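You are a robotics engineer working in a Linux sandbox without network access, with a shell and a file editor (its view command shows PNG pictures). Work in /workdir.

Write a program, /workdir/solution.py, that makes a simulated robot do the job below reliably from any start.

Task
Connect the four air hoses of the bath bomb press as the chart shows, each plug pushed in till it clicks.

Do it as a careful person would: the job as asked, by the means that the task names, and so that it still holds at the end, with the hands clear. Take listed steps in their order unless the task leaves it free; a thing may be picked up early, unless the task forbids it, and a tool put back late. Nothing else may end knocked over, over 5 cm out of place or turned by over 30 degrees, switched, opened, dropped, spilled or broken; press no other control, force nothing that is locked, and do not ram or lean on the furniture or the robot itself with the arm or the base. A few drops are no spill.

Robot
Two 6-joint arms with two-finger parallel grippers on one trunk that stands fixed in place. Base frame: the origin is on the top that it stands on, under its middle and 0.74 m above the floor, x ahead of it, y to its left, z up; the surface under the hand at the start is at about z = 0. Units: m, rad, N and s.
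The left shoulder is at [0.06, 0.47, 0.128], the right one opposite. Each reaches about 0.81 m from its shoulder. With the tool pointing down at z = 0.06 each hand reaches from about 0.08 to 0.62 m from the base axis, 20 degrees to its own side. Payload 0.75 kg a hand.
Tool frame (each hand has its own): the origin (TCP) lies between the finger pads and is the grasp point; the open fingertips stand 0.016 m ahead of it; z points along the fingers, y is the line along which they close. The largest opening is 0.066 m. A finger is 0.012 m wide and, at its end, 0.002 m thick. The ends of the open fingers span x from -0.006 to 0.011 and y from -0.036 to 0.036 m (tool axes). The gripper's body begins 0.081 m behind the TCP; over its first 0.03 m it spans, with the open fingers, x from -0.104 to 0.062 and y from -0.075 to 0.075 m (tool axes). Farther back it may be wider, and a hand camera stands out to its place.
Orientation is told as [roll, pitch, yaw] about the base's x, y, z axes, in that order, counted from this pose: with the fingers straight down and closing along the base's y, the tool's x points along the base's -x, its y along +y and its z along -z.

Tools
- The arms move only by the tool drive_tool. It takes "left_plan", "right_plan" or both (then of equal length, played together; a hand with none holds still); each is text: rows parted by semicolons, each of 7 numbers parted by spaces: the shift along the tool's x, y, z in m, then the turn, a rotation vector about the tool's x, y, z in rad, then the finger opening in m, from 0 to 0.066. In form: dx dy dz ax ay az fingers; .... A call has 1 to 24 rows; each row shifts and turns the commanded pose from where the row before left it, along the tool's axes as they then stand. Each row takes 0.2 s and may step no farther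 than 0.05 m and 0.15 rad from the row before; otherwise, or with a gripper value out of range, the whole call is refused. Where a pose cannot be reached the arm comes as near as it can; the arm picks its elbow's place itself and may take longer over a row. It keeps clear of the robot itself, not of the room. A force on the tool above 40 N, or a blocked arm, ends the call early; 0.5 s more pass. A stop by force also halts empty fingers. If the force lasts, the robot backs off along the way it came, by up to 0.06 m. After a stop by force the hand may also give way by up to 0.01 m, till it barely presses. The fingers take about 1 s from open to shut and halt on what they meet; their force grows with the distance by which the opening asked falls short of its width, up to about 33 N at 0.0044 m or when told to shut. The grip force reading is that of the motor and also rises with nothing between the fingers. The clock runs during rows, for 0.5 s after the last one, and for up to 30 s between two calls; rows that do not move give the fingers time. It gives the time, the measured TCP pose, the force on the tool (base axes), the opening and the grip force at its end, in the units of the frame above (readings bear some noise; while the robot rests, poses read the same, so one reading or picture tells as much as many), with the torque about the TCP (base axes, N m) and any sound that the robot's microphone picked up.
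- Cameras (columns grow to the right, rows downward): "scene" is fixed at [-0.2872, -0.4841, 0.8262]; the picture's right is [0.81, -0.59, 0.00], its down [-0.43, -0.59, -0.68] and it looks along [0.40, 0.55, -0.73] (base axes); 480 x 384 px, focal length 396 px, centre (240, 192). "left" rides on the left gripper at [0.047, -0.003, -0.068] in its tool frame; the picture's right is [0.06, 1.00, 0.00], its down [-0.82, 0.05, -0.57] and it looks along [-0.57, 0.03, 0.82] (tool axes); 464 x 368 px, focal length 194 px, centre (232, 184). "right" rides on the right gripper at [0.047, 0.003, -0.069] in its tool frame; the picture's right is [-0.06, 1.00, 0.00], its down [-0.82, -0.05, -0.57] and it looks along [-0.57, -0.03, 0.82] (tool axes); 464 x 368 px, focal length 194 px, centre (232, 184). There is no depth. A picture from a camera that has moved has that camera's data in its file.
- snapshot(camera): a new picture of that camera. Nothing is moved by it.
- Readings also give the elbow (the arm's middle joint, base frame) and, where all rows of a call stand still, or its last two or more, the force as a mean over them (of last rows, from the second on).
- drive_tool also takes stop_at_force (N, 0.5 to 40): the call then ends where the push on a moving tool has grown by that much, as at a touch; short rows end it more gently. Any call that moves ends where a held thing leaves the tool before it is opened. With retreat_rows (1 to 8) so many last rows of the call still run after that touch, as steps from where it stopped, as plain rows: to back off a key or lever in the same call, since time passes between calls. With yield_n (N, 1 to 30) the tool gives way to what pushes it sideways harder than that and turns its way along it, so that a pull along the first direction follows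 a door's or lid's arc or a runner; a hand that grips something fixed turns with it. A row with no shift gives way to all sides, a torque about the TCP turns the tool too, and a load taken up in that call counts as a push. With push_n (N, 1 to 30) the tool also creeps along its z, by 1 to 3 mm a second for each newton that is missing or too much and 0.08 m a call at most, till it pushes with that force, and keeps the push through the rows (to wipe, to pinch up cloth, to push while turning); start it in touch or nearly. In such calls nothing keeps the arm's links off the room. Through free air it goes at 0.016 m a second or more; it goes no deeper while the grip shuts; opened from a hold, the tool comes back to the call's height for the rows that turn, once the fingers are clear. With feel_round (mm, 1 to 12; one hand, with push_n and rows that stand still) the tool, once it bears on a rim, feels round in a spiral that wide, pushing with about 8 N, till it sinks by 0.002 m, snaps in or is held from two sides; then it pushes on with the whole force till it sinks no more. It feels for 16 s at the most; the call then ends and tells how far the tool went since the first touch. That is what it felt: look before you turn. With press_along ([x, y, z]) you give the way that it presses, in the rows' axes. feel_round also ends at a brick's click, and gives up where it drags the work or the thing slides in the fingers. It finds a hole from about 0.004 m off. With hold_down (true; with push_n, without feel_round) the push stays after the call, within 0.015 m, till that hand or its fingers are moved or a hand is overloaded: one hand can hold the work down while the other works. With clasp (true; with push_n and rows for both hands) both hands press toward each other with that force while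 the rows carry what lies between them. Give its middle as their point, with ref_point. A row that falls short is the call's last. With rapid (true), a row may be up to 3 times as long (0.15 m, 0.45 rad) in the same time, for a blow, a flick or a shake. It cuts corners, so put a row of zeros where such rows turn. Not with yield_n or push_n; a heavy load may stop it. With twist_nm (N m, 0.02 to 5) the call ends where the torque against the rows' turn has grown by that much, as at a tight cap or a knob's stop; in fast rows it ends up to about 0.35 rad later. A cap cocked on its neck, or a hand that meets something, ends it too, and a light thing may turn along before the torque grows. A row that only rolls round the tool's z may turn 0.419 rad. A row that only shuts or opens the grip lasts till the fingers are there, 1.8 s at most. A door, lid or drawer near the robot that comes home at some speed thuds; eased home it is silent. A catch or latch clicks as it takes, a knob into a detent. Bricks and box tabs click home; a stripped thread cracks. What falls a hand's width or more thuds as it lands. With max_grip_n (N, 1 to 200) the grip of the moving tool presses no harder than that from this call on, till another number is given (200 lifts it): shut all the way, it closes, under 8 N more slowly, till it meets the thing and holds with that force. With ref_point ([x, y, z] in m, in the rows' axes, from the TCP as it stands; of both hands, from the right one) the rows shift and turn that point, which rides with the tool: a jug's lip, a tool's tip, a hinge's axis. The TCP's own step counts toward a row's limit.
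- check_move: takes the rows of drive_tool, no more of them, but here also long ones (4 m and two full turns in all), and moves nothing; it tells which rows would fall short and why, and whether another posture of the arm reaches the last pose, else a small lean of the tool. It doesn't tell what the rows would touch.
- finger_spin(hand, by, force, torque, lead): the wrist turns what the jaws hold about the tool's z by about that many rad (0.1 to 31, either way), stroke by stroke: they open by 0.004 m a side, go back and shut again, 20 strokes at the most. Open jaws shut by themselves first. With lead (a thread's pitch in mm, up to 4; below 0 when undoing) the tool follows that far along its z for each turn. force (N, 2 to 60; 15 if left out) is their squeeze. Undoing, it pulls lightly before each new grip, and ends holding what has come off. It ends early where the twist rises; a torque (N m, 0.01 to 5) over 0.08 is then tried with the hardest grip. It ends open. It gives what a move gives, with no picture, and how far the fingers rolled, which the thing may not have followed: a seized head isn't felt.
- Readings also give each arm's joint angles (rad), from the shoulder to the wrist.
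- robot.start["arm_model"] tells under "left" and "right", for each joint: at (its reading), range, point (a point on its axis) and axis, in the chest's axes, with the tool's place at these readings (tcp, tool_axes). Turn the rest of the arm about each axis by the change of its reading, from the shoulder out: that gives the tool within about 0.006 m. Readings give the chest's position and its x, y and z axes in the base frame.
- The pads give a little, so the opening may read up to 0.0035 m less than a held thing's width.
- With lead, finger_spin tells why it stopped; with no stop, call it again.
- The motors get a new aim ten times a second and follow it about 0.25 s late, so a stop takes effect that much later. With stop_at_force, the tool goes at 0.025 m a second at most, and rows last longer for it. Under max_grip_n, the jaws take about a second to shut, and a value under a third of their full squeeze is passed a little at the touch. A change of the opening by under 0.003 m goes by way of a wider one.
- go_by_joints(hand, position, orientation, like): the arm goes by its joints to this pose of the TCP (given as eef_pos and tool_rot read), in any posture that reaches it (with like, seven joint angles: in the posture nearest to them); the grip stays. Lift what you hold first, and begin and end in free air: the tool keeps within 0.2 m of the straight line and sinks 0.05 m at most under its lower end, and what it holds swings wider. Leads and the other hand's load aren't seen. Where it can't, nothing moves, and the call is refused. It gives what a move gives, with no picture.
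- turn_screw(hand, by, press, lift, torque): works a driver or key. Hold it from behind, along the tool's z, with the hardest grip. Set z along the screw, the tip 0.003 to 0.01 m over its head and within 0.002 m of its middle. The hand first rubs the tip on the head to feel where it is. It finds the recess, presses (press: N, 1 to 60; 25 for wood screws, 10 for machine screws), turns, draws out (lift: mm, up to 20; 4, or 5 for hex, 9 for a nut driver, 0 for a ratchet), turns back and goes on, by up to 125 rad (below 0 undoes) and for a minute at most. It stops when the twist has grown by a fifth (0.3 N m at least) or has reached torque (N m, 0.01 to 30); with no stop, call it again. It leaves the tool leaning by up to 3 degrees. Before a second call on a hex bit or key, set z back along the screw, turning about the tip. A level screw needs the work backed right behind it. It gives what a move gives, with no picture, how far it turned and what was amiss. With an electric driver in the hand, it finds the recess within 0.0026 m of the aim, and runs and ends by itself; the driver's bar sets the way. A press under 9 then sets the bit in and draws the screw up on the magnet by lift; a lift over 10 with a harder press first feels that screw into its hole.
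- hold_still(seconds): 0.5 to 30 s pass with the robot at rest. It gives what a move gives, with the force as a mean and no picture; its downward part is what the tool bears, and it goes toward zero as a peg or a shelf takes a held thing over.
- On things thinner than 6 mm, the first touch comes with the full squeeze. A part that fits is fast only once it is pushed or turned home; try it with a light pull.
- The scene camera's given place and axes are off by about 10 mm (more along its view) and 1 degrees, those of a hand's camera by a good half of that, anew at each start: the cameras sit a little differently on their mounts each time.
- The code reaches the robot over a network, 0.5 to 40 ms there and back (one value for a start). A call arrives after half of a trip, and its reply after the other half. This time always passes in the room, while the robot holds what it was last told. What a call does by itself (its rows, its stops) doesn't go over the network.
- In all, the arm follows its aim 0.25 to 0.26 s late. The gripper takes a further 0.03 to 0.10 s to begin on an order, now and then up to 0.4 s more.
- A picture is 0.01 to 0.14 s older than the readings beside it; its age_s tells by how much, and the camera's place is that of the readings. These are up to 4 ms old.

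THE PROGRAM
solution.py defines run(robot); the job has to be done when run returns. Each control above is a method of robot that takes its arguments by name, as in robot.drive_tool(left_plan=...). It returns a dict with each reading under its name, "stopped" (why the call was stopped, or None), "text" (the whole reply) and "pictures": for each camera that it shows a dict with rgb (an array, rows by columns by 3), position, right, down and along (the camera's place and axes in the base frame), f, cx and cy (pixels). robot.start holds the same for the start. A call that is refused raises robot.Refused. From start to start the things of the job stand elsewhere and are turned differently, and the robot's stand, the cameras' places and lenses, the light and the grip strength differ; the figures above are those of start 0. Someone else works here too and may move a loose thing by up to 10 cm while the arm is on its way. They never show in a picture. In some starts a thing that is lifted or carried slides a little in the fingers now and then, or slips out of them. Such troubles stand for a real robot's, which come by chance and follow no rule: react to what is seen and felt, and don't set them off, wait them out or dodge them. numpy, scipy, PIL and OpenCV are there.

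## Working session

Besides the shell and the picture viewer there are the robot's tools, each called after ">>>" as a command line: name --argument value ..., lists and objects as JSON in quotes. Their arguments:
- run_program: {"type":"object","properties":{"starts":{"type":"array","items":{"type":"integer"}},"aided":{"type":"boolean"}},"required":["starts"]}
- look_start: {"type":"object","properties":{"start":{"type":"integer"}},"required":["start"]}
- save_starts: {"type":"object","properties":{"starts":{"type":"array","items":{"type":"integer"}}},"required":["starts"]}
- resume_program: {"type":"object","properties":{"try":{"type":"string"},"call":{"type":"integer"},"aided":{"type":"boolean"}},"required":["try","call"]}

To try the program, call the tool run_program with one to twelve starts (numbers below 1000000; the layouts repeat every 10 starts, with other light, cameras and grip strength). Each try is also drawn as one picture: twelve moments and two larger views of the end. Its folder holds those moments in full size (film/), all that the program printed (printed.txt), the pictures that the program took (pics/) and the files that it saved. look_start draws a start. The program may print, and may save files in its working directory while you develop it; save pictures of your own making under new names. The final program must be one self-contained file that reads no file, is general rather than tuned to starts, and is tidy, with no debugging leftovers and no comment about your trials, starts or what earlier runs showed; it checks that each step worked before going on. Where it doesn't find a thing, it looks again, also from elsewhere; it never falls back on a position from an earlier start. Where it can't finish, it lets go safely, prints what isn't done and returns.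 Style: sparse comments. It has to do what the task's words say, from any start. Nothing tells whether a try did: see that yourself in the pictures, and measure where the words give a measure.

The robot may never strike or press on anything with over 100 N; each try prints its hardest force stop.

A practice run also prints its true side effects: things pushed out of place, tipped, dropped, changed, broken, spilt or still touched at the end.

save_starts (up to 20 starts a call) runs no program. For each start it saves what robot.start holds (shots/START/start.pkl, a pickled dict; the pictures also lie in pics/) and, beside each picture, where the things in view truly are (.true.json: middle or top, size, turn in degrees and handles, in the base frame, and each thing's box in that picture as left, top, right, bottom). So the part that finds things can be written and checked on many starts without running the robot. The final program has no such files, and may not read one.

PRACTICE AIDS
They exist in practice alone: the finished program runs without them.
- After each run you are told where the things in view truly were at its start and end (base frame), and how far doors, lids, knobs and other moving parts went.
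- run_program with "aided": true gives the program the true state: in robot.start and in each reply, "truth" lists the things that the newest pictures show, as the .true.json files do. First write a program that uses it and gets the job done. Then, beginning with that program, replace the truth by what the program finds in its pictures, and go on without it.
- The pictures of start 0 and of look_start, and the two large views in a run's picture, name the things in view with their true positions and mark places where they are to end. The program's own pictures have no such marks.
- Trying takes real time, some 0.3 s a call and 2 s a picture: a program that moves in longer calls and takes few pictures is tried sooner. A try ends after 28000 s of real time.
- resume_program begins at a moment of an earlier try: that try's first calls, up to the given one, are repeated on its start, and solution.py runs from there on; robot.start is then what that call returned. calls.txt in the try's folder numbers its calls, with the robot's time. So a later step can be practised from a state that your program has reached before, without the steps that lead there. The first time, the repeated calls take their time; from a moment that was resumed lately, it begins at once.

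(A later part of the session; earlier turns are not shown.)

```bash
cd /workdir && cat src/c_plug.py src/d_arm.py
```

```text
def plug_radius(x):
    nose = np.sqrt(np.maximum(NIPPLE_R ** 2 - np.maximum(x - TIP + NIPPLE_R, 0) ** 2, 0))
    cone = np.interp(x, [TAIL, -BARREL_END], [TAIL_R, CONE_R], left=0)
    return np.where(x > BARREL_END, nose, np.where(x < -BARREL_END, cone, BARREL_R))


def plug_outline(eye):
    """The plug's outline from an eye in its frame: points, ways, outsides, brass, barrel behind."""
    rows, axis = [], np.array([1.0, 0, 0])
    bearing, away = np.arctan2(eye[2], eye[1]), np.hypot(eye[1], eye[2])

    def spoke(angle):
        return np.array([0, np.cos(bearing + angle), np.sin(bearing + angle)])

    for x0, x1, r0, r1, count, brass in ((-0.012, 0.012, BARREL_R, BARREL_R, 9, 0),
                                         (0.016, TIP - NIPPLE_R, NIPPLE_R, NIPPLE_R, 4, 1),
                                         (TAIL, -BARREL_END, TAIL_R, CONE_R, 5, 1)):
        slope = (r1 - r0) / (x1 - x0)
        angle = np.arccos(np.clip((r0 + slope * (eye[0] - x0)) / away, -1, 1))
        for side, x in itertools.product((1, -1), np.linspace(x0 + 0.001, x1 - 0.001, count)):
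            out = spoke(side * angle)
            rows.append([*(x * axis + (r0 + slope * (x - x0)) * out), *(axis + slope * out), *out, brass])
    for end, angle in itertools.product((1, -1), np.arange(-75, 76, 12.5) * DEG):
        angle += np.pi * (end * eye[0] > BARREL_END)
        rows.append([*(end * BARREL_END * axis + BARREL_R * spoke(angle)), *spoke(angle + np.pi / 2),
                     *(end * axis + spoke(angle)), 0])
    ball = (TIP - NIPPLE_R) * axis
    ahead = unit(np.cross(eye - ball, spoke(np.pi / 2)))
    for angle in np.arange(-60, 61, 20) * DEG:
        out = np.cos(angle) * ahead + np.sin(angle) * spoke(np.pi / 2)
        rows.append([*(ball + NIPPLE_R * out), *np.cross(out, unit(eye - ball)), *out, 1])
    rows = np.array(rows)
    points, along, outward, brass = rows[:, :3], rows[:, 3:6], rows[:, 6:9], rows[:, 9] > 0
    sight = unit(eye - points)
    normal = unit(np.cross(sight, along))
    normal *= np.sign((normal * outward).sum(1))[:, None]
    reach = np.arange(-0.04, 0.04, 0.0005)

    def meets(aside):
        ray = (points + aside * normal)[:, None] + sight[:, None] * reach[:, None]
        return np.hypot(ray[..., 1], ray[..., 2]) < plug_radius(ray[..., 0])

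    outer, inner = meets(0.0007), meets(-0.0007)
    covered = np.where(brass, (outer | inner)[:, reach > 0.005].any(1), outer.any(1))
    keep = ~covered & ~(brass & outer[:, reach >= 0].any(1))
    return points[keep], along[keep], normal[keep], brass[keep], outer.any(1)[keep]


def paint_strength(shot, colour):
    """An image that is high on this colour and rises linearly across its edges."""
    red, green, blue = shot.rgb.transpose(2, 0, 1)
    return {"red": red - green, "blue": blue - red, "yellow": green - blue, "brass": green - blue,
            "black": 0.7 * (1 - shot.rgb.max(2))}[colour]


def paint_share(shot, colour):
    """For each pixel, from 0 to 1, how much it looks like this colour."""
    red, green, blue = shot.rgb.transpose(2, 0, 1)
    top = shot.rgb.max(2)

    def above(value, low, high):
        return np.clip((value - low) / (high - low), 0, 1)

    if colour == "black":
        return above(-top, -0.72, -0.5) * above(-(top - shot.rgb.min(2)) / (top + 0.1), -0.4, -0.25)
    strength = {"red": red - 1.15 * green, "blue": blue - np.maximum(red, 0.9 * green)}.get(colour, green - blue)
    return above(strength / (top + 0.1), 0.1, 0.28)


def clutter(shot):
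    """For each pixel, from 0 to 1, how much it looks like a hose or a plug rather than bare table."""
    dark = np.clip((0.6 - shot.rgb.max(2)) / 0.12, 0, 1)
    return np.max([dark] + [paint_share(shot, colour) for colour in ("red", "blue", "yellow")], axis=0)


def plug_likeness(shot, colour, middles, axes, shares):
    """How well plugs with these middles and axes match the picture, about 1 at best."""
    camera = shot.camera()
    sight = unit(camera[:3, 3] - middles)
    across = unit(np.cross(axes, sight))
    lean = (axes * sight).sum(1)
    stretch = np.minimum(BARREL_R * np.abs(lean) / np.sqrt(1.01 - lean ** 2), 0.0095)
    paint, brass = shares

    def look(image, spots, unseen):
        spots = np.array(spots)
        along = spots[:, 0] + stretch[:, None] * spots[:, 2] * (spots[:, 0] * lean[:, None] < 0)
        px = shot.project(camera, middles[:, None] + along[..., None] * axes[:, None] + spots[:, 1:2] * across[:, None])
        return np.where(shot.shows(px), sample(image, px), unseen)

    barrel = look(paint, [(x, y, 0) for x in (-0.0095, -0.004, 0.004, 0.0095) for y in (-0.005, 0, 0.005)], 0.3).mean(1)
    beside = look(paint, [(x, y, 0) for y in (-0.0105, 0.0105) for x in (-0.01, 0, 0.01)], 0.5).reshape(-1, 2, 3).mean(2)
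    shoulders = look(paint, [(x, y, np.sign(x) * 0.6) for x in (-0.0185, 0.018) for y in (-0.0068, 0.0068)], 0.5).mean(1)
    nipple = look(brass, [(0.0175, 0, 0.8), (0.0215, 0, 0.3)], 0.2).mean(1)
    cone = look(brass, [(-0.017, 0, -0.7), (-0.0205, 0, -0.3)], 0.2).mean(1)
    hose = look(paint, [(x, y, 0) for x in (-0.03, -0.034, -0.038) for y in (-0.002, 0, 0.002)], 0.5)
    beyond = look(paint, [(x, y, 0) for x in (0.032, 0.036, 0.04) for y in (-0.002, 0, 0.002)], 0.3)
    lead = hose.reshape(-1, 3, 3).max(2).mean(1) - beyond.reshape(-1, 3, 3).max(2).mean(1)
    return barrel * (0.55 + 0.2 * lead + 0.25 * np.minimum(nipple, cone) - 0.35 * beside.min(1)
                     - 0.1 * beside.max(1) - 0.25 * shoulders + 0.2 * (nipple + cone - 2))


def spot_plugs(shot, colour, where, height=BARREL_R, pitches=(0,)):
    """Plugs of a colour in one picture whose middles pass the test where(): (score, pose), best first."""
    shares = paint_share(shot, colour), paint_share(shot, "brass")
    camera = shot.camera()
    rows, columns = np.nonzero((shares[0] > 0.5) & (shot.hidden == 0))
    rays = shot.rays(camera, np.c_[columns, rows])
    rays = rays[rays[:, 2] < -0.2]
    middles = camera[:3, 3] + rays * (height - camera[2, 3]) / rays[:, 2:]
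    middles = np.unique(np.round(middles[:, :2] / 0.0015), axis=0) * 0.0015
    middles = np.c_[middles, np.full(len(middles), height)]
    middles = middles[where(middles) & (np.linalg.norm(middles - camera[:3, 3], axis=1) < 0.4)]
    ring = np.array([[np.cos(a), np.sin(a), 0] for a in np.arange(8) * np.pi / 4])
    solid = sample(shares[0], shot.project(camera, middles[:, None] + 0.0045 * ring)).mean(1) > 0.8
    near_brass = sample(shares[1], shot.project(camera, middles[:, None] + 0.02 * unit(
        np.vstack([ring + k * np.roll(ring, 1, axis=0) for k in (0, 0.35, 1, 2.9)])))).max(1, initial=0) > 0.4
    middles = middles[solid & near_brass]
    axes = np.array([[np.cos(a) * np.cos(p * DEG), np.sin(a) * np.cos(p * DEG), np.sin(p * DEG)]
                     for a in np.arange(0, 360, 7.5) * DEG for p in pitches])
    if not len(middles):
        return []
    scores = np.array([plug_likeness(shot, colour, middles, np.tile(a, (len(middles), 1)), shares) for a in axes])
    found = []
    while scores.max() > 0.4:
        a, m = np.unravel_index(scores.argmax(), scores.shape)
        found.append((scores[a, m], axis_frame(middles[m], axes[a])))
        local = place(inverse(found[-1][1]), middles)
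        scores[:, (np.abs(local[:, 0]) < 0.026) & (np.abs(local[:, 1]) < 0.012)] = 0
    return found


def fit_plug(views, colour, guess, spread, reaches=(5, 3, 2), start=None, in_hand=False):
    """Fits a plug's outline in views of (shot, camera); gives its pose and the share of the outline seen."""
    def posed(v):
        return guess @ nudge(np.r_[v[:3], 0, v[3:]])

    x = np.zeros(5)
    if start is not None:
        local = inverse(guess) @ start
        x = np.r_[local[:3, 3], -np.arcsin(local[2, 0]), np.arctan2(local[1, 0], local[0, 0])]
    images = [(-paint_strength(s, colour), -paint_strength(s, "brass")) for s, _ in views]
    for reach in reaches:
        data, expected = [], 0
        for (shot, camera), pair in zip(views, images):
            local = inverse(posed(x)) @ camera
            points, along, outward, brass, backed = plug_outline(local[:3, 3])
            px, normals = shot.normals(local, points, along, outward)
            for image, part in zip(pair, (~brass, brass & ~(backed & (colour == "yellow")))):
                free = in_hand and (colour != "black" or image is pair[1])
                found, seen = shot.find_edges(image, px[part], normals[part], reach, 0.06, free)
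                data.append((shot, camera, points[part][found], seen[found], normals[part][found]))
                expected += shot.shows(px[part] + 2 * normals[part], free).sum()

        def misses(v):
            back = inverse(posed(v))
            return np.concatenate([((s.project(back @ c, p) - u) * n).sum(1) for s, c, p, u, n in data]) / 0.7

        x = robust_fit(misses, x, spread, steps=3, scale=reach / 2)
    return posed(x), (np.abs(misses(x)) < 1.5).sum() / max(expected, 25)


def settle_on_hose(shot, paint, guess, aside):
    """The piece of lying hose that is at most this far beside the guess, and how well it shows."""
    line = np.array(list(itertools.product(np.linspace(-0.012, 0.012, 9), (-0.0015, 0, 0.0015), [0])))
    moves = np.array(list(itertools.product(np.linspace(-aside, aside, 13), np.arange(-20, 21, 4))))
    pieces = [swung(guess @ frame(at=[0, y, 0]), angle) for y, angle in moves]
    scores = shot.values(paint, np.array([place(piece, line) for piece in pieces]), 0.3).mean(1)
    best = (scores - 0.05 * ((moves / [aside, 20]) ** 2).sum(1)).argmax()
    return pieces[best], scores[best]


def trace_hose(shot, colour, plug):
    """Pieces of the hose behind a lying plug, a centimetre apart, each facing the plug."""
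    paint, pieces, lost = paint_share(shot, colour), [], 0
    piece = axis_frame([*place(plug, [TAIL - 0.006, 0, 0])[:2], HOSE_R], plug[:3, 0] * [1, 1, 0])
    while len(pieces) < 22 and lost < 3:
        piece, score = settle_on_hose(shot, paint, piece @ frame(at=[-0.01, 0, 0]), 0.003)
        lost = 0 if score > 0.5 else lost + 1
        pieces += [piece] * (lost == 0)
    return pieces


def finger_room(shot, item, radius, skew):
    """Where fingers turned by skew can come down round a lying thing: (cost, middle in its frame, opening)."""
    least = (radius + 0.007 * abs(np.sin(skew * DEG))) / abs(np.cos(skew * DEG))
    out = np.arange(0.002, 0.0096, 0.0005)
    strip = np.array([[[x, least + y, 0] for x in np.linspace(-0.006, 0.006, 7)] for y in out])
    eye = place(inverse(item), shot.camera()[:3, 3])
    own = (radius + 1.6 * np.linalg.norm(eye) / shot.focal) * np.hypot(*eye[1:]) / eye[2]
    choices = []
    for slide in (0, -0.003, 0.003, -0.006):
        jaws, sides = swung(frame(at=[slide, 0, 0]), skew), []
        for side in (1, -1):
            spots = place(jaws, strip * [1, side, 1])
            met = (shot.values(shot.clutter, place(item, spots), 0.15) * (np.abs(spots[..., 1]) > own)).mean(1)
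            sides.append(min((met[out < margin + 0.0026].max() + risk, least + margin)
                             for margin, risk in ((0.007, 0), (0.0045, 0.06), (0.002, 0.2))))
        (cost_left, left), (cost_right, right) = sides
        choices.append((cost_left ** 2 + cost_right ** 2 + 15 * abs(slide),
                        jaws @ frame(at=[0, (left - right) / 2, 0]), left + right))
    return min(choices, key=lambda choice: choice[0])


class Stuck(Exception):
    """A move could not be planned or did not get through."""


class Arm:
    """One arm: its calibration, and moves that allow for its soft, sticking joints."""
    STICTION = np.array([0.0058, 0.0095, 0.0085, 0.0035, 0.003, 0.005])
    STIFFNESS = np.array([72.0, 140, 180, 65, 60, 30])

    def __init__(self, robot, hand):
        self.robot, self.hand, self.side = robot, hand, 1 if hand == "left" else -1
        self.chain = Chain(robot.start, hand)
        self.offsets = np.zeros(12)
        self.clicks = 0
        self.read(robot.start)
        picture = robot.start["pictures"].get(hand) or robot.snapshot(camera=hand)["pictures"][hand]
        axes = squared_up(np.c_[picture["right"], picture["down"], picture["along"]])
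        self.mount = inverse(self.chain.pose(self.q)) @ frame(axes, picture["position"])
        self.aim, self.way, self.opening = self.q, np.zeros(6), min(self.gap, OPEN)

    def read(self, reply):
        told = frame(tool_rot(*reply[self.hand + "_tool_rot"]), reply[self.hand + "_eef_pos"])
        rough = np.array(reply[self.hand + "_joint angles"])[Chain.JOINTS]
        fine = self.chain.solve(told, rough)
        self.q = fine if fine is not None and np.abs(fine - rough).max() < 0.05 else rough
        self.gap = reply[self.hand + "_finger_gap"]
        self.force = np.array(reply[self.hand + "_contact_force"])
        self.listen(reply)

    def listen(self, reply):
        self.clicks += any(word in str(reply.get("heard")) for word in ("snap", "click"))

    def true_pose(self, q):
        return self.chain.pose(q + self.offsets[:6]) @ nudge(self.offsets[6:])

    def tool(self):
        return self.true_pose(self.q)

    def joints_for(self, pose, near):
        q = self.chain.solve(pose @ inverse(nudge(self.offsets[6:])), near + self.offsets[:6])
        return None if q is None else q - self.offsets[:6]

    def within_limits(self, q, margin):
        return q is not None and ((q > self.chain.limits[:, 0] + margin) & (q < self.chain.limits[:, 1] - margin)).all()

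    def posture(self, pose):
        """Joint angles of the elbow-up posture at this pose, whatever their limits, or None."""
        out = pose[:3, 3] - 0.2 * pose[:3, 2] - self.chain.points[0]
        swing = np.arctan2(-self.side * out[1], out[0])
        q = self.joints_for(pose, np.array([swing, 0.2, 1.6, 0, 1.4, swing + self.side * heading(pose)]))
        return None if q is None or q[4] < 0.2 else np.r_[q[:5], wrapped(q[5])]

    def look(self):
        reply = self.robot.snapshot(camera=self.hand)
        self.listen(reply)
        return Shot(self, reply["pictures"][self.hand], self.q, self.gap)

    def rows(self, aims):
        poses = [self.chain.pose(q) for q in [self.aim, *aims]]
        steps = [inverse(a) @ b for a, b in zip(poses, poses[1:])]
        return {self.hand + "_plan": "; ".join(
            " ".join(f"{v:.6f}" for v in (*s[:3, 3], *turn_vector(s[:3, :3]), self.opening)) for s in steps)}

    def send(self, aims):
        """Plays rows through these joint angles, and one at rest."""
        rows, last = [], self.aim
        for q in aims:
            move = difference(self.chain.pose(q), self.chain.pose(last))
            count = int(max(np.linalg.norm(move[:3]) / 0.044, np.linalg.norm(move[3:]) / 0.135)) + 1
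            rows += [last + (q - last) * (k + 1) / count for k in range(count)]
            last = q
        rows.append(last)
        for first in range(0, len(rows), 24):
            try:
                reply = self.robot.drive_tool(**self.rows(rows[first:first + 24]))
            except self.robot.Refused as refusal:
                raise Stuck(str(refusal)) from None
            self.read(reply)
            self.aim = rows[first:first + 24][-1]
            if reply["stopped"]:
                self.aim = self.q
                raise Stuck(reply["stopped"])

    def route(self, poses, roughly=False):
        """Joint angles along straight lines through the poses; None if they leave the arm's reach."""
        q, path, start = self.q, [], self.tool()
        for pose in poses:
            end = self.posture(pose)
            if end is None:
                return None
            spin = self.side * (end[5] - q[5] - end[0] + q[0])
            spin += wrapped(heading(pose) - heading(start) - spin)
            lean = turn_vector(turn([0, 0, -spin]) @ pose[:3, :3] @ start[:3, :3].T)
            move = pose[:3, 3] - start[:3, 3]
            count = int(max(np.linalg.norm(move) / 0.03, np.hypot(spin, np.linalg.norm(lean)) / 0.12)) + 1
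            for share in np.arange(1, count + 1) / count:
                rot = turn([0, 0, spin * share]) @ turn(lean * share) @ start[:3, :3]
                q = self.joints_for(frame(rot, start[:3, 3] + move * share), q)
                if roughly and q is not None:
                    q = np.clip(q, *(self.chain.limits + [0.03, -0.03]).T)
                if not self.within_limits(q, 0.02):
                    return None
                path.append(q)
            start = pose
        return path

    def clears_itself(self, path):
        some = [path[k] for k in np.unique(np.linspace(0, len(path) - 1, 24).round().astype(int))]
        try:
            return not self.robot.check_move(**self.rows(some)).get(self.hand + " hand would fall short")
        except self.robot.Refused:
            return False

    def follow(self, path):
        before = self.q
        self.send(path)
        late = path[-1] - (path[-3] if len(path) > 2 else before)
        self.take_stock(np.where(np.abs(late) > 0.012, np.sign(late), 0))
        if np.abs(self.q - path[-1]).max() > 0.06:
            raise Stuck("the arm fell short")

    def take_stock(self, moved):
        """Corrects the record of the command: a joint that has moved trails it by its stiction."""
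        lag = np.clip(self.aim - self.q, -2 * self.STICTION, 2 * self.STICTION)
        self.aim = self.q + np.where(moved, (lag + moved * self.STICTION) / 2, lag)
        self.way = np.where(moved, moved, self.way)

    def creep(self, pose, tries=1, within=0.0007):
        """Short, exact steps, each joint aimed beyond its goal by as much as it sticks; True once there."""
        for _ in range(tries):
            goal, before = self.joints_for(pose, self.q), self.q
            if not self.within_limits(goal, 0):
                raise Stuck("out of reach")
            way = np.sign(goal - before)
            lead = way * self.STICTION * np.where(way == self.way, 1, 0.75)
            aim = goal + lead
            aim = np.where(way * (aim - self.aim) > 0, aim, self.aim + goal - before)
            aim = np.where(np.abs(goal - before) > 0.001, aim, self.aim)
            self.send([(self.aim + aim) / 2, aim, aim])
            self.take_stock(np.where(np.abs(self.q - before) > 0.003, np.sign(self.q - before), 0))
            if distance(self.tool(), pose) < within:
                return True
        return False

    def bear(self, move, force):
        """Shifts the command by a small move, and by the give of the joints under more force."""
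        jac = self.chain.jacobian(self.q + self.offsets[:6])[1]
        self.send([self.aim + np.linalg.solve(jac, move) + jac[:3].T @ force / self.STIFFNESS])

    def touch_down(self, pose):
        self.creep(pose, 2, 0.002)
        self.bear(np.zeros(6), np.array([0, 0, -4.0]))

    def grip(self, opening):
        self.opening = opening
        self.send([self.aim] * 2)
```

```bash
cd /workdir && sed -n 1,420p src/e_job.py
```

```text
def gripper_points():
    """Points on the half-open gripper's hull, in the tool frame."""
    edges = [((0.009, 0.019, 0.016), (0.026, 0.038, -0.05)), ((-0.001, 0.019, 0.016), (-0.026, 0.038, -0.05)),
             ((0.025, 0, -0.079), (0.025, 0.075, -0.079)), ((-0.022, 0, -0.079), (-0.022, 0.075, -0.079)),
             ((-0.104, 0.022, -0.098), (-0.117, 0.022, -0.12)), ((0.055, 0.012, -0.062), (0.062, 0.02, -0.09))]
    points = np.vstack([np.linspace(a, b, 7) for a, b in edges])
    return np.vstack([points, points * [1, -1, 1]])


GRIPPER = gripper_points()
PRESS_BOXES = (((-0.001, -0.265, -1), (1, 0.265, 0.077)), ((0.04, -0.265, -1), (1, 0.265, 0.14)),
               ((0.05, -0.265, -1), (1, -0.115, 0.295)), ((0.15, -1, -1), (1, 1, 1)))
TILTS, TRAVEL_Z, PICK_OPENING = (25, 32), 0.10, 0.030
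ARM_BASE_R, POST_R = 0.15, 0.07

Sighting = namedtuple("Sighting", "score pose shot")
Take = namedtuple("Take", "cost arm item skew tilt by_hose")


def grasp_pose(item, tilt):
    """The tool's pose round a lying plug or hose, the fingertips just off the table."""
    pose = tool_pose(item[:3, 3], np.arctan2(item[1, 0], item[0, 0]) / DEG, tilt)
    depth = (0.0054 - 0.0057 * np.sin(tilt * DEG)) / np.cos(tilt * DEG)
    return pose @ frame(at=[-0.0035, 0, depth - 0.0165])


def take_pose(take):
    return shifted(grasp_pose(swung(take.item, take.skew), take.tilt), [0, 0, 0.0025 * take.by_hose])


def between_jaws(held):
    """A plug's pose in the tool frame once the jaws have centred it and turned it square."""
    x = unit(held[:3, 0] * [1, 0, 1])
    y = np.array([0, -np.sign(x[0]), 0])
    return frame(np.c_[x, y, np.cross(x, y)], held[:3, 3] * [1, 0, 1])


def holds_plug(arm):
    return 0.0115 < arm.gap < 0.0158


class Job:
    def __init__(self, robot):
        self.arms = [Arm(robot, hand) for hand in HANDS]
        self.press = None
        self.seated = set()
        self.lying = {colour: [] for colour in CHART}
        self.tried = []
        self.searches = 0

    def free_ports(self, colour):
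        return [k for k in CHART[colour] if k not in self.seated]

    def port_pose(self, port, held, depth):
        """The tool's pose with the held plug's tip this deep in the port."""
        return self.press @ frame(at=PORTS[port] + [depth - TIP, 0, 0]) @ inverse(held)

    # Moving about

    def clear(self, arm, path):
        """Whether the gripper keeps off the press and the seated plugs all along the path."""
        if self.press is None:
            return True
        boxes = PRESS_BOXES + tuple((PORTS[k] - [0.045, 0.01, 0.01], PORTS[k] + 0.01) for k in self.seated)
        points = np.vstack([place(inverse(self.press) @ arm.true_pose(q), GRIPPER) for q in path])
        return not any(((points > low) & (points < high)).all(1).any() for low, high in boxes)

    def can_stand(self, arm, pose):
        """The arm's joint angles at this pose, or None if it is out of reach or has no room there."""
        if np.hypot(*pose[:2, 3]) < POST_R or np.hypot(*(pose[:3, 3] - arm.chain.points[0])[:2]) < ARM_BASE_R:
            return None
        q = arm.posture(pose)
        return q if arm.within_limits(q, 0.11) and self.clear(arm, [q]) else None

    def way_over(self, start, goal):
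        """Poses that lead up from start, round the robot's post and down to goal."""
        up, over = (shifted(pose, [0, 0, max(TRAVEL_Z - pose[2, 3], 0)]) for pose in (start, goal))
        line = np.linspace(up[:3, 3], over[:3, 3], 9)[1:-1]
        nearest = line[np.hypot(*line[:, :2].T).argmin()]
        via = []
        if np.hypot(*nearest[:2]) < min(0.14, np.hypot(*up[:2, 3]), np.hypot(*over[:2, 3])) - 0.01:
            via = [frame(up[:3, :3], [0.16, *nearest[1:]])]
        poses = [start, up, *via, over, goal]
        return [b for a, b in zip(poses, poses[1:]) if np.abs(a - b).max() > 1e-6] or [goal]

    def feasible(self, arm, *stops):
        poses = [p for a, b in zip((arm.tool(),) + stops, stops) for p in self.way_over(a, b)]
        path = arm.route(poses)
        if not path or not self.clear(arm, path):
            return False
        self.make_room(arm)
        return arm.clears_itself(path)

    def can_take(self, take, *then):
        """Whether the arm can make this grasp, with some room to spare from the robot's body, and go on."""
        grasp = take_pose(take)
        post, base = -grasp[:2, 3], take.arm.chain.points[0, :2] - grasp[:2, 3]
        inward = unit(post if np.hypot(*post) < np.hypot(*base) else base)
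        return (self.can_stand(take.arm, grasp) is not None
                and self.feasible(take.arm, shifted(grasp, [*0.008 * inward, -0.007])) and self.feasible(take.arm, grasp, *then))

    def shift(self, arm, *poses):
        path = arm.route(poses, roughly=True)
        if path is None:
            raise Stuck("out of reach")
        arm.follow(path)

    def travel(self, arm, goal):
        self.shift(arm, *self.way_over(arm.tool(), goal))

    def park(self, arm):
        here, home = arm.tool(), tool_pose([0.2, 0.37 * arm.side, 0.27], 0, 0)
        if distance(here, home) > 0.03:
            up = shifted(here, [0, 0, max(TRAVEL_Z - here[2, 3], 0)])
            self.shift(arm, up, frame(here[:3, :3], [np.clip(here[0, 3], 0.14, 0.2), here[1, 3], max(here[2, 3], 0.15)]), home)

    def make_room(self, arm):
        self.park(self.arms[arm is self.arms[0]])

    # Looking

    def survey(self):
        """Calibrates cameras and joints on the press, and notes where the plugs lie."""
        shots = []
        for arm in self.arms:
            arm.opening = OPEN
            self.park(arm)
        for arm in self.arms:
            own = []
            self.make_room(arm)
            for x, y, z, yaw, tilt in ((0.17, 0.2, 0.2, -15, 35), (0.2, 0.22, 0.1, -20, 35), (0.19, 0.13, 0.13, -15, 45),
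                                       (0.2, 0.1, 0.1, 25, 30), (0.2, 0.02, 0.13, -20, 35), (0.14, 0, 0.14, 0, -10),
                                       (0.14, 0.18, 0.17, 0, -10)):
                self.shift(arm, tool_pose([x, y * arm.side, z], yaw * arm.side, tilt))
                own.append(arm.look())
            mount = fit_mount(own, arm.mount)
            arm.mount = arm.mount if mount is None else mount
            for shot in own:
                shot.hide_fingers()
            shots += own
        matches = [match_nuts(shot) for shot in shots]
        if not any(matches):
            raise Stuck("the press was not seen")
        self.press = calibrate(self.arms, shots, matches, press_frame(*np.median([m[2] for m in matches if m], axis=0)))
        for shot, colour in itertools.product(shots[5:7] + shots[12:14], CHART):
            self.note_plugs(shot, colour)

    def loose_plugs(self, shot, colour, near=None):
        back, eye = inverse(self.press), shot.camera()[:3, 3]
        seated = [place(self.press, PORTS[k] - [BARREL_END, 0, 0]) for k in CHART[colour] if k in self.seated]

        def where(middles):
            local = place(back, middles)
            good = (local[:, 0] < -0.004) | (np.abs(local[:, 1]) > 0.265)
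            for spot in seated:
                good &= np.linalg.norm(np.cross(unit(middles - eye), spot - eye), axis=1) > 0.014
            return good if near is None else good & (np.linalg.norm(middles - near, axis=1) < 0.02)

        return [Sighting(score, pose, shot) for score, pose in spot_plugs(shot, colour, where)]

    def note_plugs(self, shot, colour):
        """Adds the plugs in a picture to those known, keeping the likeliest."""
        def trust(plug):
            return plug.score - 0.08 * sum(distance(take.item, plug.pose) < 0.015 for take in self.tried)

        kept = []
        for plug in sorted(self.lying[colour] + self.loose_plugs(shot, colour), key=trust, reverse=True):
            if plug.score > 0.5 and all(distance(plug.pose, other.pose) > 0.013 for other in kept):
                kept.append(plug)
        self.lying[colour] = kept[:len(self.free_ports(colour))]

    def look_down(self, x, y, tilt=-5):
        """A picture of the table round this place, by whichever hand gets there more easily, or None."""
        for back in (0, 0.03, -0.03):
            goal = tool_pose([x - back, y, 0.14 + abs(back)], 0, tilt)
            for arm in sorted(self.arms, key=lambda a: np.linalg.norm(a.tool()[:2, 3] - [x, y]) - a.side * y):
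                if self.feasible(arm, goal):
                    arm.opening = OPEN
                    self.travel(arm, goal)
                    return arm.look()
        return None

    def find(self, colour):
        """Looks down at the table, first where the colour was last seen, till its loose plugs show."""
        hints = [plug.pose[:3, 3] for plug in self.lying[colour]]
        x, y, _ = np.mean(hints or place(self.press, PORTS[self.free_ports(colour)] - [0.12, 0, 0]), axis=0)
        y += (0, 0.07, -0.07)[self.searches % 3]
        self.searches += 1
        self.lying[colour] = []
        views = [(a, b, tilt) for a, tilt in ((0.19, -5), (0.14, -22)) for b in np.arange(-0.3, 0.31, 0.15)]
        views.sort(key=lambda view: np.hypot(view[0] + 0.004 * view[2] - x, view[1] - y))
        for view in [(np.clip(x + 0.01, 0.13, 0.19), np.clip(y, -0.3, 0.3), -5 if x > 0.085 else -18)] + views:
            shot = self.look_down(*view)
            if shot:
                self.note_plugs(shot, colour)
            if sum(plug.score > 0.82 for plug in self.lying[colour]) == len(self.free_ports(colour)):
                break
        return self.lying[colour]

    def see_held(self, arm, shot, colour, held):
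        """The held plug's pose in the tool frame, from a picture."""
        if not holds_plug(arm):
            raise Stuck("the plug has left the fingers")
        pose, share = fit_plug([(shot, arm.mount)], colour, held, [0.002, 0.0004, 0.0015, 0.1, 0.02], in_hand=True)
        for slide, sink, tip in itertools.product((-0.007, 0, 0.007), (-0.003, 0.003), (-0.25, 0, 0.25)) if share < 0.8 else ():
            other, better = fit_plug([(shot, arm.mount)], colour, held, [0.006, 0.0004, 0.003, 0.2, 0.02],
                                     start=held @ nudge([slide, 0, sink, 0, tip, 0]), in_hand=True)
            if better > share + 0.05:
                pose, share = other, better
        return pose

    def see_port(self, shot, port):
        """How far one port's nut lies from where it is expected, or None if it does not show."""
        camera = inverse(self.press) @ shot.camera()
        x = np.zeros(3)
        for reach in (6, 3, 2):
            index, seen, normals, facing = press_edges(shot, shifted(camera, -x), reach)
            own = EDGE_PORT[index] == port
            edges = index[own], seen[own], normals[own], facing
            if own.sum() < 6:
                return None
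            x = robust_fit(lambda v: edge_misses(shot, shifted(camera, -v), edges) / 0.5, x, [0.001, 0.003, 0.002], scale=reach)
        return self.press[:3, :3] @ x

    # Choosing

    def burial(self, colour):
        """How much this hose, once connected, would lie on the other loose plugs or across their way."""
        legs, total = PORTS[list(CHART[colour]), 1], 0.15 * list(CHART).index(colour)
        for other in CHART:
            for plug in self.lying[other] if other != colour and self.free_ports(other) else ():
                x, y, _ = place(inverse(self.press), plug.pose[:3, 3])
                low, high = sorted((y, PORTS[self.free_ports(other), 1].mean()))
                total += np.clip((x + 0.22) / 0.12, 0, 1) * ((legs > low - 0.025) & (legs < high + 0.025)).sum()
        return total

    def grudge(self, arm, item, skew):
        """Cost of trying again what has been tried at this place."""
        return sum(1.5 + (t.arm is arm) + (t.skew == skew) for t in self.tried if distance(t.item, item) < 0.015)

    def routes_to_port(self, colour, plug, skews):
        """Ways to take a plug lying like this straight to a port: (take, port, seat)."""
        for arm, skew, tilt in itertools.product(self.arms, skews, TILTS):
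            grasp = grasp_pose(swung(plug, skew), tilt)
            q0 = self.can_stand(arm, grasp)
            for port in self.free_ports(colour) if q0 is not None else ():
                seat = self.port_pose(port, between_jaws(inverse(grasp) @ plug), HOME_DEPTH)
                q1 = self.can_stand(arm, seat)
                if q1 is not None:
                    reach = np.linalg.norm(seat[:2, 3] - arm.chain.points[0, :2])
                    cost = (skew / 20) ** 2 + 0.8 * abs(q1[5] - q0[5]) + 4 * reach + 30 * max(reach - 0.55, 0)
                    cost += 0.8 * (tilt != TILTS[PORT_NAMES[port].startswith("ram")])
                    yield Take(cost, arm, plug, skew, tilt, False), port, seat

    def choose(self, colour, plugs, patience):
        """The best (take, port) that can be carried out with no more trouble than this, or None."""
        each = [list(self.routes_to_port(colour, plug.pose, (0, -10, 10, -20, 20, -30, 30))) for plug in plugs]
        ranked = []
        for k, plug in enumerate(plugs):
            for take, port, seat in each[k]:
                trouble = 8 * finger_room(plug.shot, plug.pose, BARREL_R, take.skew)[0]
                trouble += self.grudge(take.arm, plug.pose, take.skew)
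                cost = take.cost + trouble
                if len(plugs) == 2:
                    on_left = place(inverse(plug.pose), plugs[1 - k].pose[:3, 3])[1] < 0
                    cost += 2.5 * on_left + 2.5 * (on_left != (port == CHART[colour][0]))
                    cost += 4 * all(other[1] == port for other in each[1 - k])
                if trouble < patience:
                    ranked.append((cost, take, port, seat))
        for _, take, port, seat in sorted(ranked, key=lambda option: option[0]):
            if self.can_take(take, shifted(seat, -0.05 * self.press[:3, 0])):
                return take, port
        return None

    def all_takes(self, colour, plug):
        """Every way to get hold of a plug, by its barrel or by its hose."""
        ways = list(itertools.product([plug.pose], (0, -15, 15, -30, 30), (25, 5), [False]))
        ways += itertools.product(trace_hose(plug.shot, colour, plug.pose), [0], (0, 20), [True])
        for (item, skew, tilt, by_hose), flip in itertools.product(ways, (0, 180)):
            cost = 8 * finger_room(plug.shot, item, HOSE_R if by_hose else BARREL_R, skew)[0] + (skew / 20) ** 2
            cost += 1 + 25 * distance(item, plug.pose) + tilt / 40 if by_hose else flip / 180 + (25 - tilt) / 20
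            for arm in self.arms:
                yield Take(cost + self.grudge(arm, item, skew + flip), arm, item, skew + flip, tilt, by_hose)

    def free_spots(self, colour, shot, plug):
        """Clear places on the table for this plug, near its port, best first."""
        patch = np.array(list(itertools.product(np.arange(-0.028, 0.029, 0.004), np.arange(-0.02, 0.021, 0.004), [0])))
        ports, spots = place(self.press, PORTS[self.free_ports(colour)]), []
        for x, y, yaw in itertools.product(np.arange(-0.22, -0.07, 0.035), np.arange(-0.36, 0.33, 0.04), range(-180, 180, 30)):
            spot = swung(self.press @ frame(at=[x, y, BARREL_R]), yaw)
            cost = 20 * shot.values(shot.clutter, place(spot, patch), 0.15).mean() + abs(yaw) / 150
            cost += 3 * np.linalg.norm(ports - spot[:3, 3], axis=1).min() + 10 * distance(spot, plug)
            cost += np.linalg.norm(difference(spot, plug)[3:])
            roomy = min(np.linalg.norm(spot[:2, 3] - arm.chain.points[0, :2]) for arm in self.arms) > ARM_BASE_R + 0.04
            if roomy and spot[0, 3] > 0.09 and np.hypot(*spot[:2, 3]) > 0.145 and distance(spot, plug) > 0.05:
                spots.append((cost, spot))
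        return [spot for _, spot in sorted(spots, key=lambda s: s[0])]

    # Handling

    def pick_plug(self, colour, take):
        """Takes a plug from the table; gives its pose in the tool frame, or None."""
        arm = take.arm
        shot = arm.look()
        seen = [p.pose for p in self.loose_plugs(shot, colour, take.item[:3, 3]) if p.pose[:3, 0] @ take.item[:3, 0] > 0.85]
        if not seen:
            return None
        guess, spread = min(seen, key=lambda pose: distance(pose, take.item)), [0.004, 0.004, 0.0015, 0.06, 0.15]
        views = [(shot, shot.camera())]
        plug, share = fit_plug(views, colour, guess, spread)
        skew = (take.skew + difference(take.item, plug)[5] / DEG).round()
        _, middle, opening = finger_room(shot, plug, BARREL_R, skew)
        for height in (0.022, 0.008):
            if share < 0.4:
                return None
            arm.creep(shifted(grasp_pose(plug @ middle, take.tilt), [0, 0, height]), 2 + (opening < 0.027), 0.002)
            shot = arm.look()
            views.append((shot, shot.camera()))
            plug, share = fit_plug(views, colour, guess, spread, start=plug)
            if abs(opening - arm.opening) > 0.003:
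                arm.grip(opening)
        if not arm.creep(grasp_pose(plug @ middle, take.tilt), 2, 0.004):
            return None
        held = between_jaws(inverse(arm.tool()) @ plug)
        arm.grip(0)
        return held if holds_plug(arm) else None

    def pick_hose(self, colour, take):
        """Takes a hose from the table; gives the gripped piece's pose in the tool frame, or None."""
        arm = take.arm
        shot = arm.look()
        piece, score = settle_on_hose(shot, paint_share(shot, colour), take.item, 0.006)
        if score < 0.5:
            return None
        _, middle, opening = finger_room(shot, piece, HOSE_R, take.skew)
        grasp = take_pose(take._replace(item=piece @ middle, skew=0))
        arm.grip(opening)
        arm.creep(shifted(grasp, [0, 0, 0.016]), 3, 0.0015)
        arm.touch_down(grasp)
        held = inverse(arm.tool()) @ piece
        arm.grip(0)
        return held if 0.0005 < arm.gap < 0.008 else None

    def pick(self, colour, take):
        self.tried.append(take)
        take.arm.opening = PICK_OPENING
        self.travel(take.arm, shifted(take_pose(take), [0, 0, 0.05]))
        return (self.pick_hose if take.by_hose else self.pick_plug)(colour, take)

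    def set_down(self, arm, pose):
        self.travel(arm, shifted(pose, [0, 0, 0.015]))
        arm.creep(shifted(pose, [0, 0, 0.003]))

    def let_go(self, arm):
        if arm.opening == 0:
            arm.grip(0.026)
        self.shift(arm, shifted(arm.tool(), [0, 0, 0.015]) @ frame(at=[0, 0, -0.04]))

    def lay_aside(self, colour, plugs):
        """Moves a plug that can't go straight to a port to where it can; False if there is no way."""
        ports = place(self.press, PORTS[self.free_ports(colour)])
        shot = self.look_down(0.15, np.clip((ports[:, 1].mean() + plugs[0].pose[1, 3]) / 2, -0.25, 0.25))
        takes = sorted(((take, plug.pose) for plug in plugs for take in self.all_takes(colour, plug)), key=lambda t: t[0].cost)
        for take, plug in itertools.islice((t for t in takes if self.can_take(t[0])), 8):
            arm, grasp = take.arm, take_pose(take)
            hold = inverse(axis_frame([*plug[:2, 3], BARREL_R], plug[:3, 0] * [1, 1, 0])) @ grasp
            hold = hold if take.by_hose else inverse(between_jaws(inverse(grasp) @ plug))
            spots = (spot for spot in self.free_spots(colour, shot or plugs[0].shot, plug)
                     if self.can_stand(arm, spot @ hold) is not None and any(self.routes_to_port(colour, spot, [0])))
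            for spot in itertools.islice(spots, 4):
                if self.feasible(arm, grasp, spot @ hold):
                    if self.pick(colour, take) is not None:
                        self.set_down(arm, spot @ hold)
                        self.lying[colour] = [Sighting(0, spot, None)]
                    self.let_go(arm)
                    return True
        return False

    def insert(self, arm, colour, port, held):
        """Lines the held plug up with the port and pushes it home; True once it has clicked."""
        for aside in (0, 0.0015, -0.0015):
            arm.creep(shifted(self.port_pose(port, held, -0.02), [0, 0, -0.002]), 2, 0.002)
            shot = arm.look()
            held, error = self.see_held(arm, shot, colour, held), self.see_port(shot, port)
            if error is None:
                raise Stuck("the port was not seen")

            def at(depth):
                return shifted(self.port_pose(port, held, depth), error + [0, 0, aside])

            if not self.clear(arm, [arm.joints_for(at(HOME_DEPTH), arm.q)]):
                raise Stuck("the plug sits badly in the fingers")
            arm.creep(at(-0.011))
            arm.creep(at(-0.003), 5, 0.0013)
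            if self.push_home(arm, at(0)):
                return True
            self.shift(arm, at(-0.03))
        return False

    def push_home(self, arm, mouth):
        """Raises the push step by step, keeping the hand on the port's axis, till the click."""
        axis, clicks = self.press[:3, 0], arm.clicks
        with suppress(Stuck):
            arm.creep(shifted(mouth, 0.002 * axis))
            push, last = 0, (arm.tool()[:3, 3] - mouth[:3, 3]) @ axis
            while arm.clicks == clicks and push < 27 and -arm.force @ axis < 33:
                miss = difference(mouth, arm.tool())
                depth = -miss[:3] @ axis
                if push >= 9 and depth < 0.0025 or depth > 0.018 or not holds_plug(arm):
                    break
                miss[:3] += axis * (2 * depth - last)
                arm.bear(miss * [1, 1, 1, 0.7, 0.7, 0.7], 2.25 * axis)
                push, last = push + 2.25, depth
        arm.send([arm.q])
        if arm.clicks == clicks:
            return False
        home = arm.tool()
        arm.bear(np.zeros(6), -9 * axis)
```

```bash
cd /workdir && sed -n 420,900p src/e_job.py; cat dev/hooks.py; cat dev/show.py; cat dev/seg.sh; cat dev/sum.py
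```

```text
        arm.bear(np.zeros(6), -9 * axis)
        fast = (home[:3, 3] - arm.tool()[:3, 3]) @ axis < 0.006
        arm.send([arm.q])
        return fast

    def deliver(self, arm, colour, port, held, rest):
        """Plugs in what the hand holds; if that fails, lays it down with the tool at the pose rest."""
        try:
            self.travel(arm, self.port_pose(port, held, -0.04))
            if self.insert(arm, colour, port, held):
                self.seated.add(port)
                print(f"{colour} plug clicked into {PORT_NAMES[port]}")
        except Stuck as trouble:
            print(f"{colour} plug for {PORT_NAMES[port]}: {trouble}")
        if port not in self.seated and holds_plug(arm):
            if distance(arm.tool(), self.port_pose(port, held, 0)) < 0.02:
                self.shift(arm, self.port_pose(port, held, -0.03))
            self.set_down(arm, rest)
        self.let_go(arm)

    def check_port(self, colour, port):
        """Looks whether the port holds its plug; one that is not home is drawn out and plugged in anew."""
        seat = self.press @ frame(at=PORTS[port] - [BARREL_END, 0, 0])
        shot = self.look_down(seat[0, 3] - 0.11, seat[1, 3])
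        if shot is None:
            return
        barrel = place(seat, list(itertools.product((-0.004, 0, 0.004, 0.008), (-0.004, 0, 0.004), [0.003])))
        if shot.values(paint_share(shot, colour), barrel, 1).mean() < 0.65:
            return self.seated.discard(port)
        plug, _ = max((fit_plug([(shot, shot.camera())], colour, seat, [0.005, 0.0015, 0.001, 0.03, 0.03],
                                start=seat @ frame(at=[-out, 0, 0])) for out in (0, 0.006)), key=lambda fit: fit[1])
        if port in self.seated and distance(plug, seat) < 0.005:
            return
        self.seated.discard(port)
        grasp, arm = grasp_pose(plug, TILTS[1]), self.arms[int(seat[1, 3] < 0)]
        if self.feasible(arm, grasp):
            arm.opening = PICK_OPENING
            self.travel(arm, shifted(grasp, [0, 0, 0.02]))
            arm.creep(grasp, 3, 0.0015)
            held = between_jaws(inverse(arm.tool()) @ plug)
            arm.grip(0)
            self.shift(arm, self.port_pose(port, held, -0.03))
            self.deliver(arm, colour, port, held, shifted(grasp, [-0.09, 0, BARREL_R - PORTS[port, 2]]))

    def connect(self, colour):
        """One attempt at one plug of this colour."""
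        plugs = self.find(colour)
        if not plugs:
            raise Stuck("no loose plug was seen")
        choice = self.choose(colour, plugs, 5.5)
        if choice is None and self.lay_aside(colour, plugs):
            return
        choice = choice or self.choose(colour, plugs, np.inf)
        if choice is None:
            raise Stuck("no plug is within reach")
        take, port = choice
        held = self.pick(colour, take)
        if held is None:
            return self.let_go(take.arm)
        self.deliver(take.arm, colour, port, held, take_pose(take))
        if port not in self.seated:
            self.check_port(colour, port)
        if port in self.seated:
            self.lying[colour], self.searches = [plug for plug in plugs if plug.pose is not take.item], 0

    def attempt(self, step, *arguments):
        """Runs a step; if it gets stuck, says why and frees the hands."""
        try:
            step(*arguments)
        except Stuck as trouble:
            print(*arguments[:1], "stuck:", trouble)
            for arm in self.arms:
                with suppress(Stuck):
                    if arm.opening == 0 or arm.tool()[2, 3] < TRAVEL_Z - 0.02:
                        self.let_go(arm)

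    def work(self):
        """Connects hose after hose, looks all ports over, and goes back to what is missing."""
        for _ in range(3):
            waiting = [colour for colour in CHART if self.free_ports(colour)]
            while waiting:
                colour = min(waiting, key=self.burial)
                waiting.remove(colour)
                for _ in range(7):
                    if self.free_ports(colour):
                        self.attempt(self.connect, colour)
            for colour, port in sorted(((c, k) for c in CHART for k in CHART[c]), key=lambda pair: pair[1]):
                self.attempt(self.check_port, colour, port)
            if len(self.seated) == len(PORTS):
                return


def run(robot):
    job = Job(robot)
    for _ in range(2):
        if job.press is None:
            job.attempt(job.survey)
    if job.press is not None:
        job.work()
    for arm in job.arms:
        job.attempt(lambda: job.park(arm))
    missing = [f"{colour} plug in {PORT_NAMES[port]}" for colour in CHART for port in job.free_ports(colour)]
    print("Not done: " + ", ".join(missing) if missing else "All four hoses are connected.")

import pickle,traceback,time
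LOGF=open('log.txt','w'); SH=[]; DATA=[]; G={'truth':[],'t':0,'n':0}
np.set_printoptions(precision=1,suppress=True,linewidth=200)
def log(*a): print('%d'%G['n'],*a,file=LOGF,flush=True)
def e6(a,b): return difference(a,b)*[1e3,1e3,1e3,57.3,57.3,57.3]
def pp(p): return None if p is None else '(%.1f %.1f %.1f y%.0f p%.1f)'%(*p[:3,3]*1e3,np.arctan2(p[1,0],p[0,0])/DEG,np.arcsin(p[2,0])/DEG)
def ph(p): return None if p is None else '(x%.1f y%.1f z%.1f tilt%.1f yaw%.1f)'%(*p[:3,3]*1e3,np.arcsin(p[2,0])/DEG,np.arcsin(p[1,0])/DEG)
def tr(c): return [(*[int(round(v*1e3)) for v in t['centre']],int((t['yaw']+270)%360-180),t['tilt']) for t in G['truth'] if t['name']==c+' hose plug']
class Spy:
    def __init__(s,r): s.r=r;s.start=r.start;s.Refused=r.Refused
    def __getattr__(s,n):
        def f(**k):
            r=getattr(s.r,n)(**k);G['n']+=1
            if n=='snapshot' and 'truth' in r: G['truth']=r['truth']
            if r.get('heard'): log('HEARD',r['heard'])
            if r.get('stopped'): log('STOPPED',r['stopped'])
            for h in HANDS:
                if r.get(h+' hand would fall short'): log('  short',h,r[h+' hand would fall short'][-130:])
            return r
        return f
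def wrap(cls,name,after=None,before=None):
    f=getattr(cls,name) if cls else globals()[name]
    def g(*a,**k):
        if before: before(*a,**k)
        r=f(*a,**k)
        if after: after(r,*a,**k)
        return r
    setattr(cls,name,g) if cls else globals().__setitem__(name,g)
def kept(s,arm):
    J=G['job'];SH.append(dict(tag='%d %s'%(G['n'],traceback.extract_stack()[-3].name[:9]),rgb=s.rgb.astype(np.float16),q=s.q,hand=arm.hand,cam=s.camera(),tool=s.tool(),mount=arm.mount,gap=s.gap,P=J.press,focal=s.focal,centre=s.centre,truth=G['truth'],colour=G.get('colour'),seated=set(J.seated)));s.rec=SH[-1];s.idx=len(SH)-1
wrap(Arm,'look',kept)
def fitted(r,views,colour,guess,*a,in_hand=False,**k):
    s=views[-1][0];s.rec['plug']=s.tool()@r[0] if in_hand else r[0];s.rec['guess']=guess;s.rec['in_hand']=in_hand
    log('  fit #%d'%s.idx,ph(r[0])+' from '+ph(guess)+' '+pp(s.rec['plug']) if in_hand else pp(r[0]),'%.2f'%r[1],tr(colour))
wrap(None,'fit_plug',fitted)
wrap(Job,'__init__',lambda r,s,*a:G.update(job=s))
wrap(Job,'survey',lambda r,s:log('press',pp(s.press),[a.offsets[:6]/DEG for a in s.arms],[a.offsets[6:9]*1e3 for a in s.arms],{c:['%.2f'%x+pp(p) for x,p,_ in v] for c,v in s.lying.items()}))
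wrap(Job,'find',lambda r,s,c:log('find #%d'%(len(SH)-1),c,['%.2f'%x+pp(p) for x,p,_ in s.lying[c]],tr(c)),lambda s,c:G.update(colour=c))
wrap(Job,'choose',lambda r,s,*a:log('choose',r and (r[0].arm.hand,pp(r[0].item),r[0].skew,r[1])))
wrap(Job,'pick',lambda r,s,c,t:log('pick',ph(r),t.arm.gap,t.arm.force),lambda s,c,t:log('take',t.arm.hand,pp(t.item),t.skew,t.tilt,'hose' if t.by_hose else 'plug','%.1f'%t.cost))
def roomed(r,shot,*a):
    if traceback.extract_stack()[-3].name.startswith('pick'): log('  room %.2f'%r[0],r[1][:2,3]*1e3,'%.1f'%(r[2]*1e3))
wrap(None,'finger_room',roomed)
wrap(Job,'set_down',lambda r,s,arm,p:log('set down',pp(p@frame(np.diag([-1,1,-1]))),arm.gap))
wrap(Job,'check_port',lambda r,s,c,k:log('checked',k,k in s.seated),lambda s,c,k:G.update(colour=c))
wrap(Job,'lay_aside',None,lambda *a:log('LAY ASIDE'))
wrap(Job,'see_port',lambda r,s,*a:log('  port',None if r is None else r*1e3))
wrap(Job,'insert',lambda r,s,*a:log('insert',r))
def pushing(s,arm,mouth): G['mouth']=mouth;log('  at mouth',e6(arm.tool(),mouth))
wrap(Job,'push_home',lambda r,*a:log('  pushed',r),pushing)
wrap(Arm,'bear',lambda r,s,m,f:log('    bear',e6(s.tool(),G.get('mouth',s.tool())),s.force))
wrap(Arm,'send',lambda r,s,aims:DATA.append((s.hand,traceback.extract_stack()[-3].name,s.aim.copy(),s.q.copy(),s.force)))
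wrap(Arm,'creep',lambda r,s,p,*a:log('    creep',e6(s.tool(),p),s.force))
_print=print
_run=run
def run(robot):
    global print
    def print(*a,**k):
        if k: return _print(*a,**k)
        log('PRINT',*a)
    t0=time.process_time()
    try: _run(Spy(robot))
    except Exception: log(traceback.format_exc());_print('CRASH')
    finally:
        pickle.dump(SH,open('shots.pkl','wb'));pickle.dump(DATA,open('data.pkl','wb'));_print('seated',len(G['job'].seated),'cpu %.0f'%(time.process_time()-t0))
exec(open('/workdir/dev/load.py').read())
def draw(d,Z=3,crop=(150,110,330,290),marks=True):
    im=(np.clip(d['rgb'].astype(np.float32)*.75,0,1)**.8*255).astype(np.uint8)[...,::-1];im=cv2.resize(im,None,fx=Z,fy=Z,interpolation=cv2.INTER_CUBIC)
    def pr(P): q=place(inverse(d['cam']),P);return ((q[:,:2]/np.maximum(q[:,2:],.005)*194.4+[232,184])*Z-.5).round().astype(int)
    if marks and d.get('plug') is not None:
        for p in pr(place(d['plug'],plug_outline(place(inverse(d['plug']),d['cam'][:3,3]))[0])): cv2.circle(im,tuple(p),1,(0,255,0),-1)
    if marks and d.get('P') is not None:
        for p in pr(place(d['P'],EDGES)): cv2.circle(im,tuple(p),1,(255,0,255),-1)
    im=im[crop[1]*Z:crop[3]*Z,crop[0]*Z:crop[2]*Z][::-1,::-1].copy();cv2.putText(im,str(d['tag']),(3,15),0,.5,(0,255,255));return im
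if __name__=='__main__':
    D=pickle.load(open(f'/workdir/runs/{sys.argv[1]}/shots.pkl','rb'));mode=sys.argv[2]
    I=[int(i) for i in sys.argv[3:]] or range(len(D))
    if mode=='z': mont([draw(dict(D[i],tag=f"{i} {D[i]['tag']}"),3,(157,90,307,250)) for i in I],'/workdir/dev/a.png',4)
    else: mont([draw(dict(D[i],tag=f"{i} {D[i]['tag']}"),1,(0,0,464,368)) for i in I],'/workdir/dev/a.png',4)
# seg.sh RUN from to
awk -v a=$2 -v b=$3 '$1>=a && $1<=b' /workdir/runs/$1/log.txt | grep -v -e "  short" | cut -c1-${4:-210}
import sys,glob,re
for d in sorted(glob.glob(f'/workdir/runs/{sys.argv[1]}_*'),key=lambda d:int(d.split('start')[1])):
    o=''
    for l in open(d+'/log.txt'):
        n,_,t=l.strip().partition(' ');t=t.strip()
        if t.startswith('find'): o+=' | %s %s'%(n,t.split()[2][:3])
        elif t.startswith('choose'):
            m=re.match(r"choose \('(\w)\w+', '\((\S+) (\S+) \S+ y(\S+) .*', (.*), (.*)\)",t)
            o+=' %s(%.0f,%.0f,%s)s%s>%s'%(m[1].upper(),float(m[2]),float(m[3]),m[4],m[5],m[6]) if m else ' none'
        elif t.startswith('pick None'): o+=' PICKFAIL('+t.split()[2]+')'
        elif t.startswith('take') and 'hose' in t: o+=' HOSE'+t.split()[1][0]
        elif t.startswith('checked') and 'False' in t: o+=' EMPTY'+t.split()[1]
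        elif t.startswith('pushed False'): o+=' PUSHFAIL'
        elif t.startswith('insert'): o+=' ok' if 'True' in t else ' INSFAIL'
        elif t.startswith('LAY') or (t.startswith('PRINT') and 'clicked' not in t and 'All four' not in t) or (t.startswith('HEARD') and 'snap' not in t) or 'Error' in t: o+=' ['+t.replace('stopped in ','').replace('PRINT ','')[:110]+']'
    print(d.split('/')[-1],o,'\n')
```

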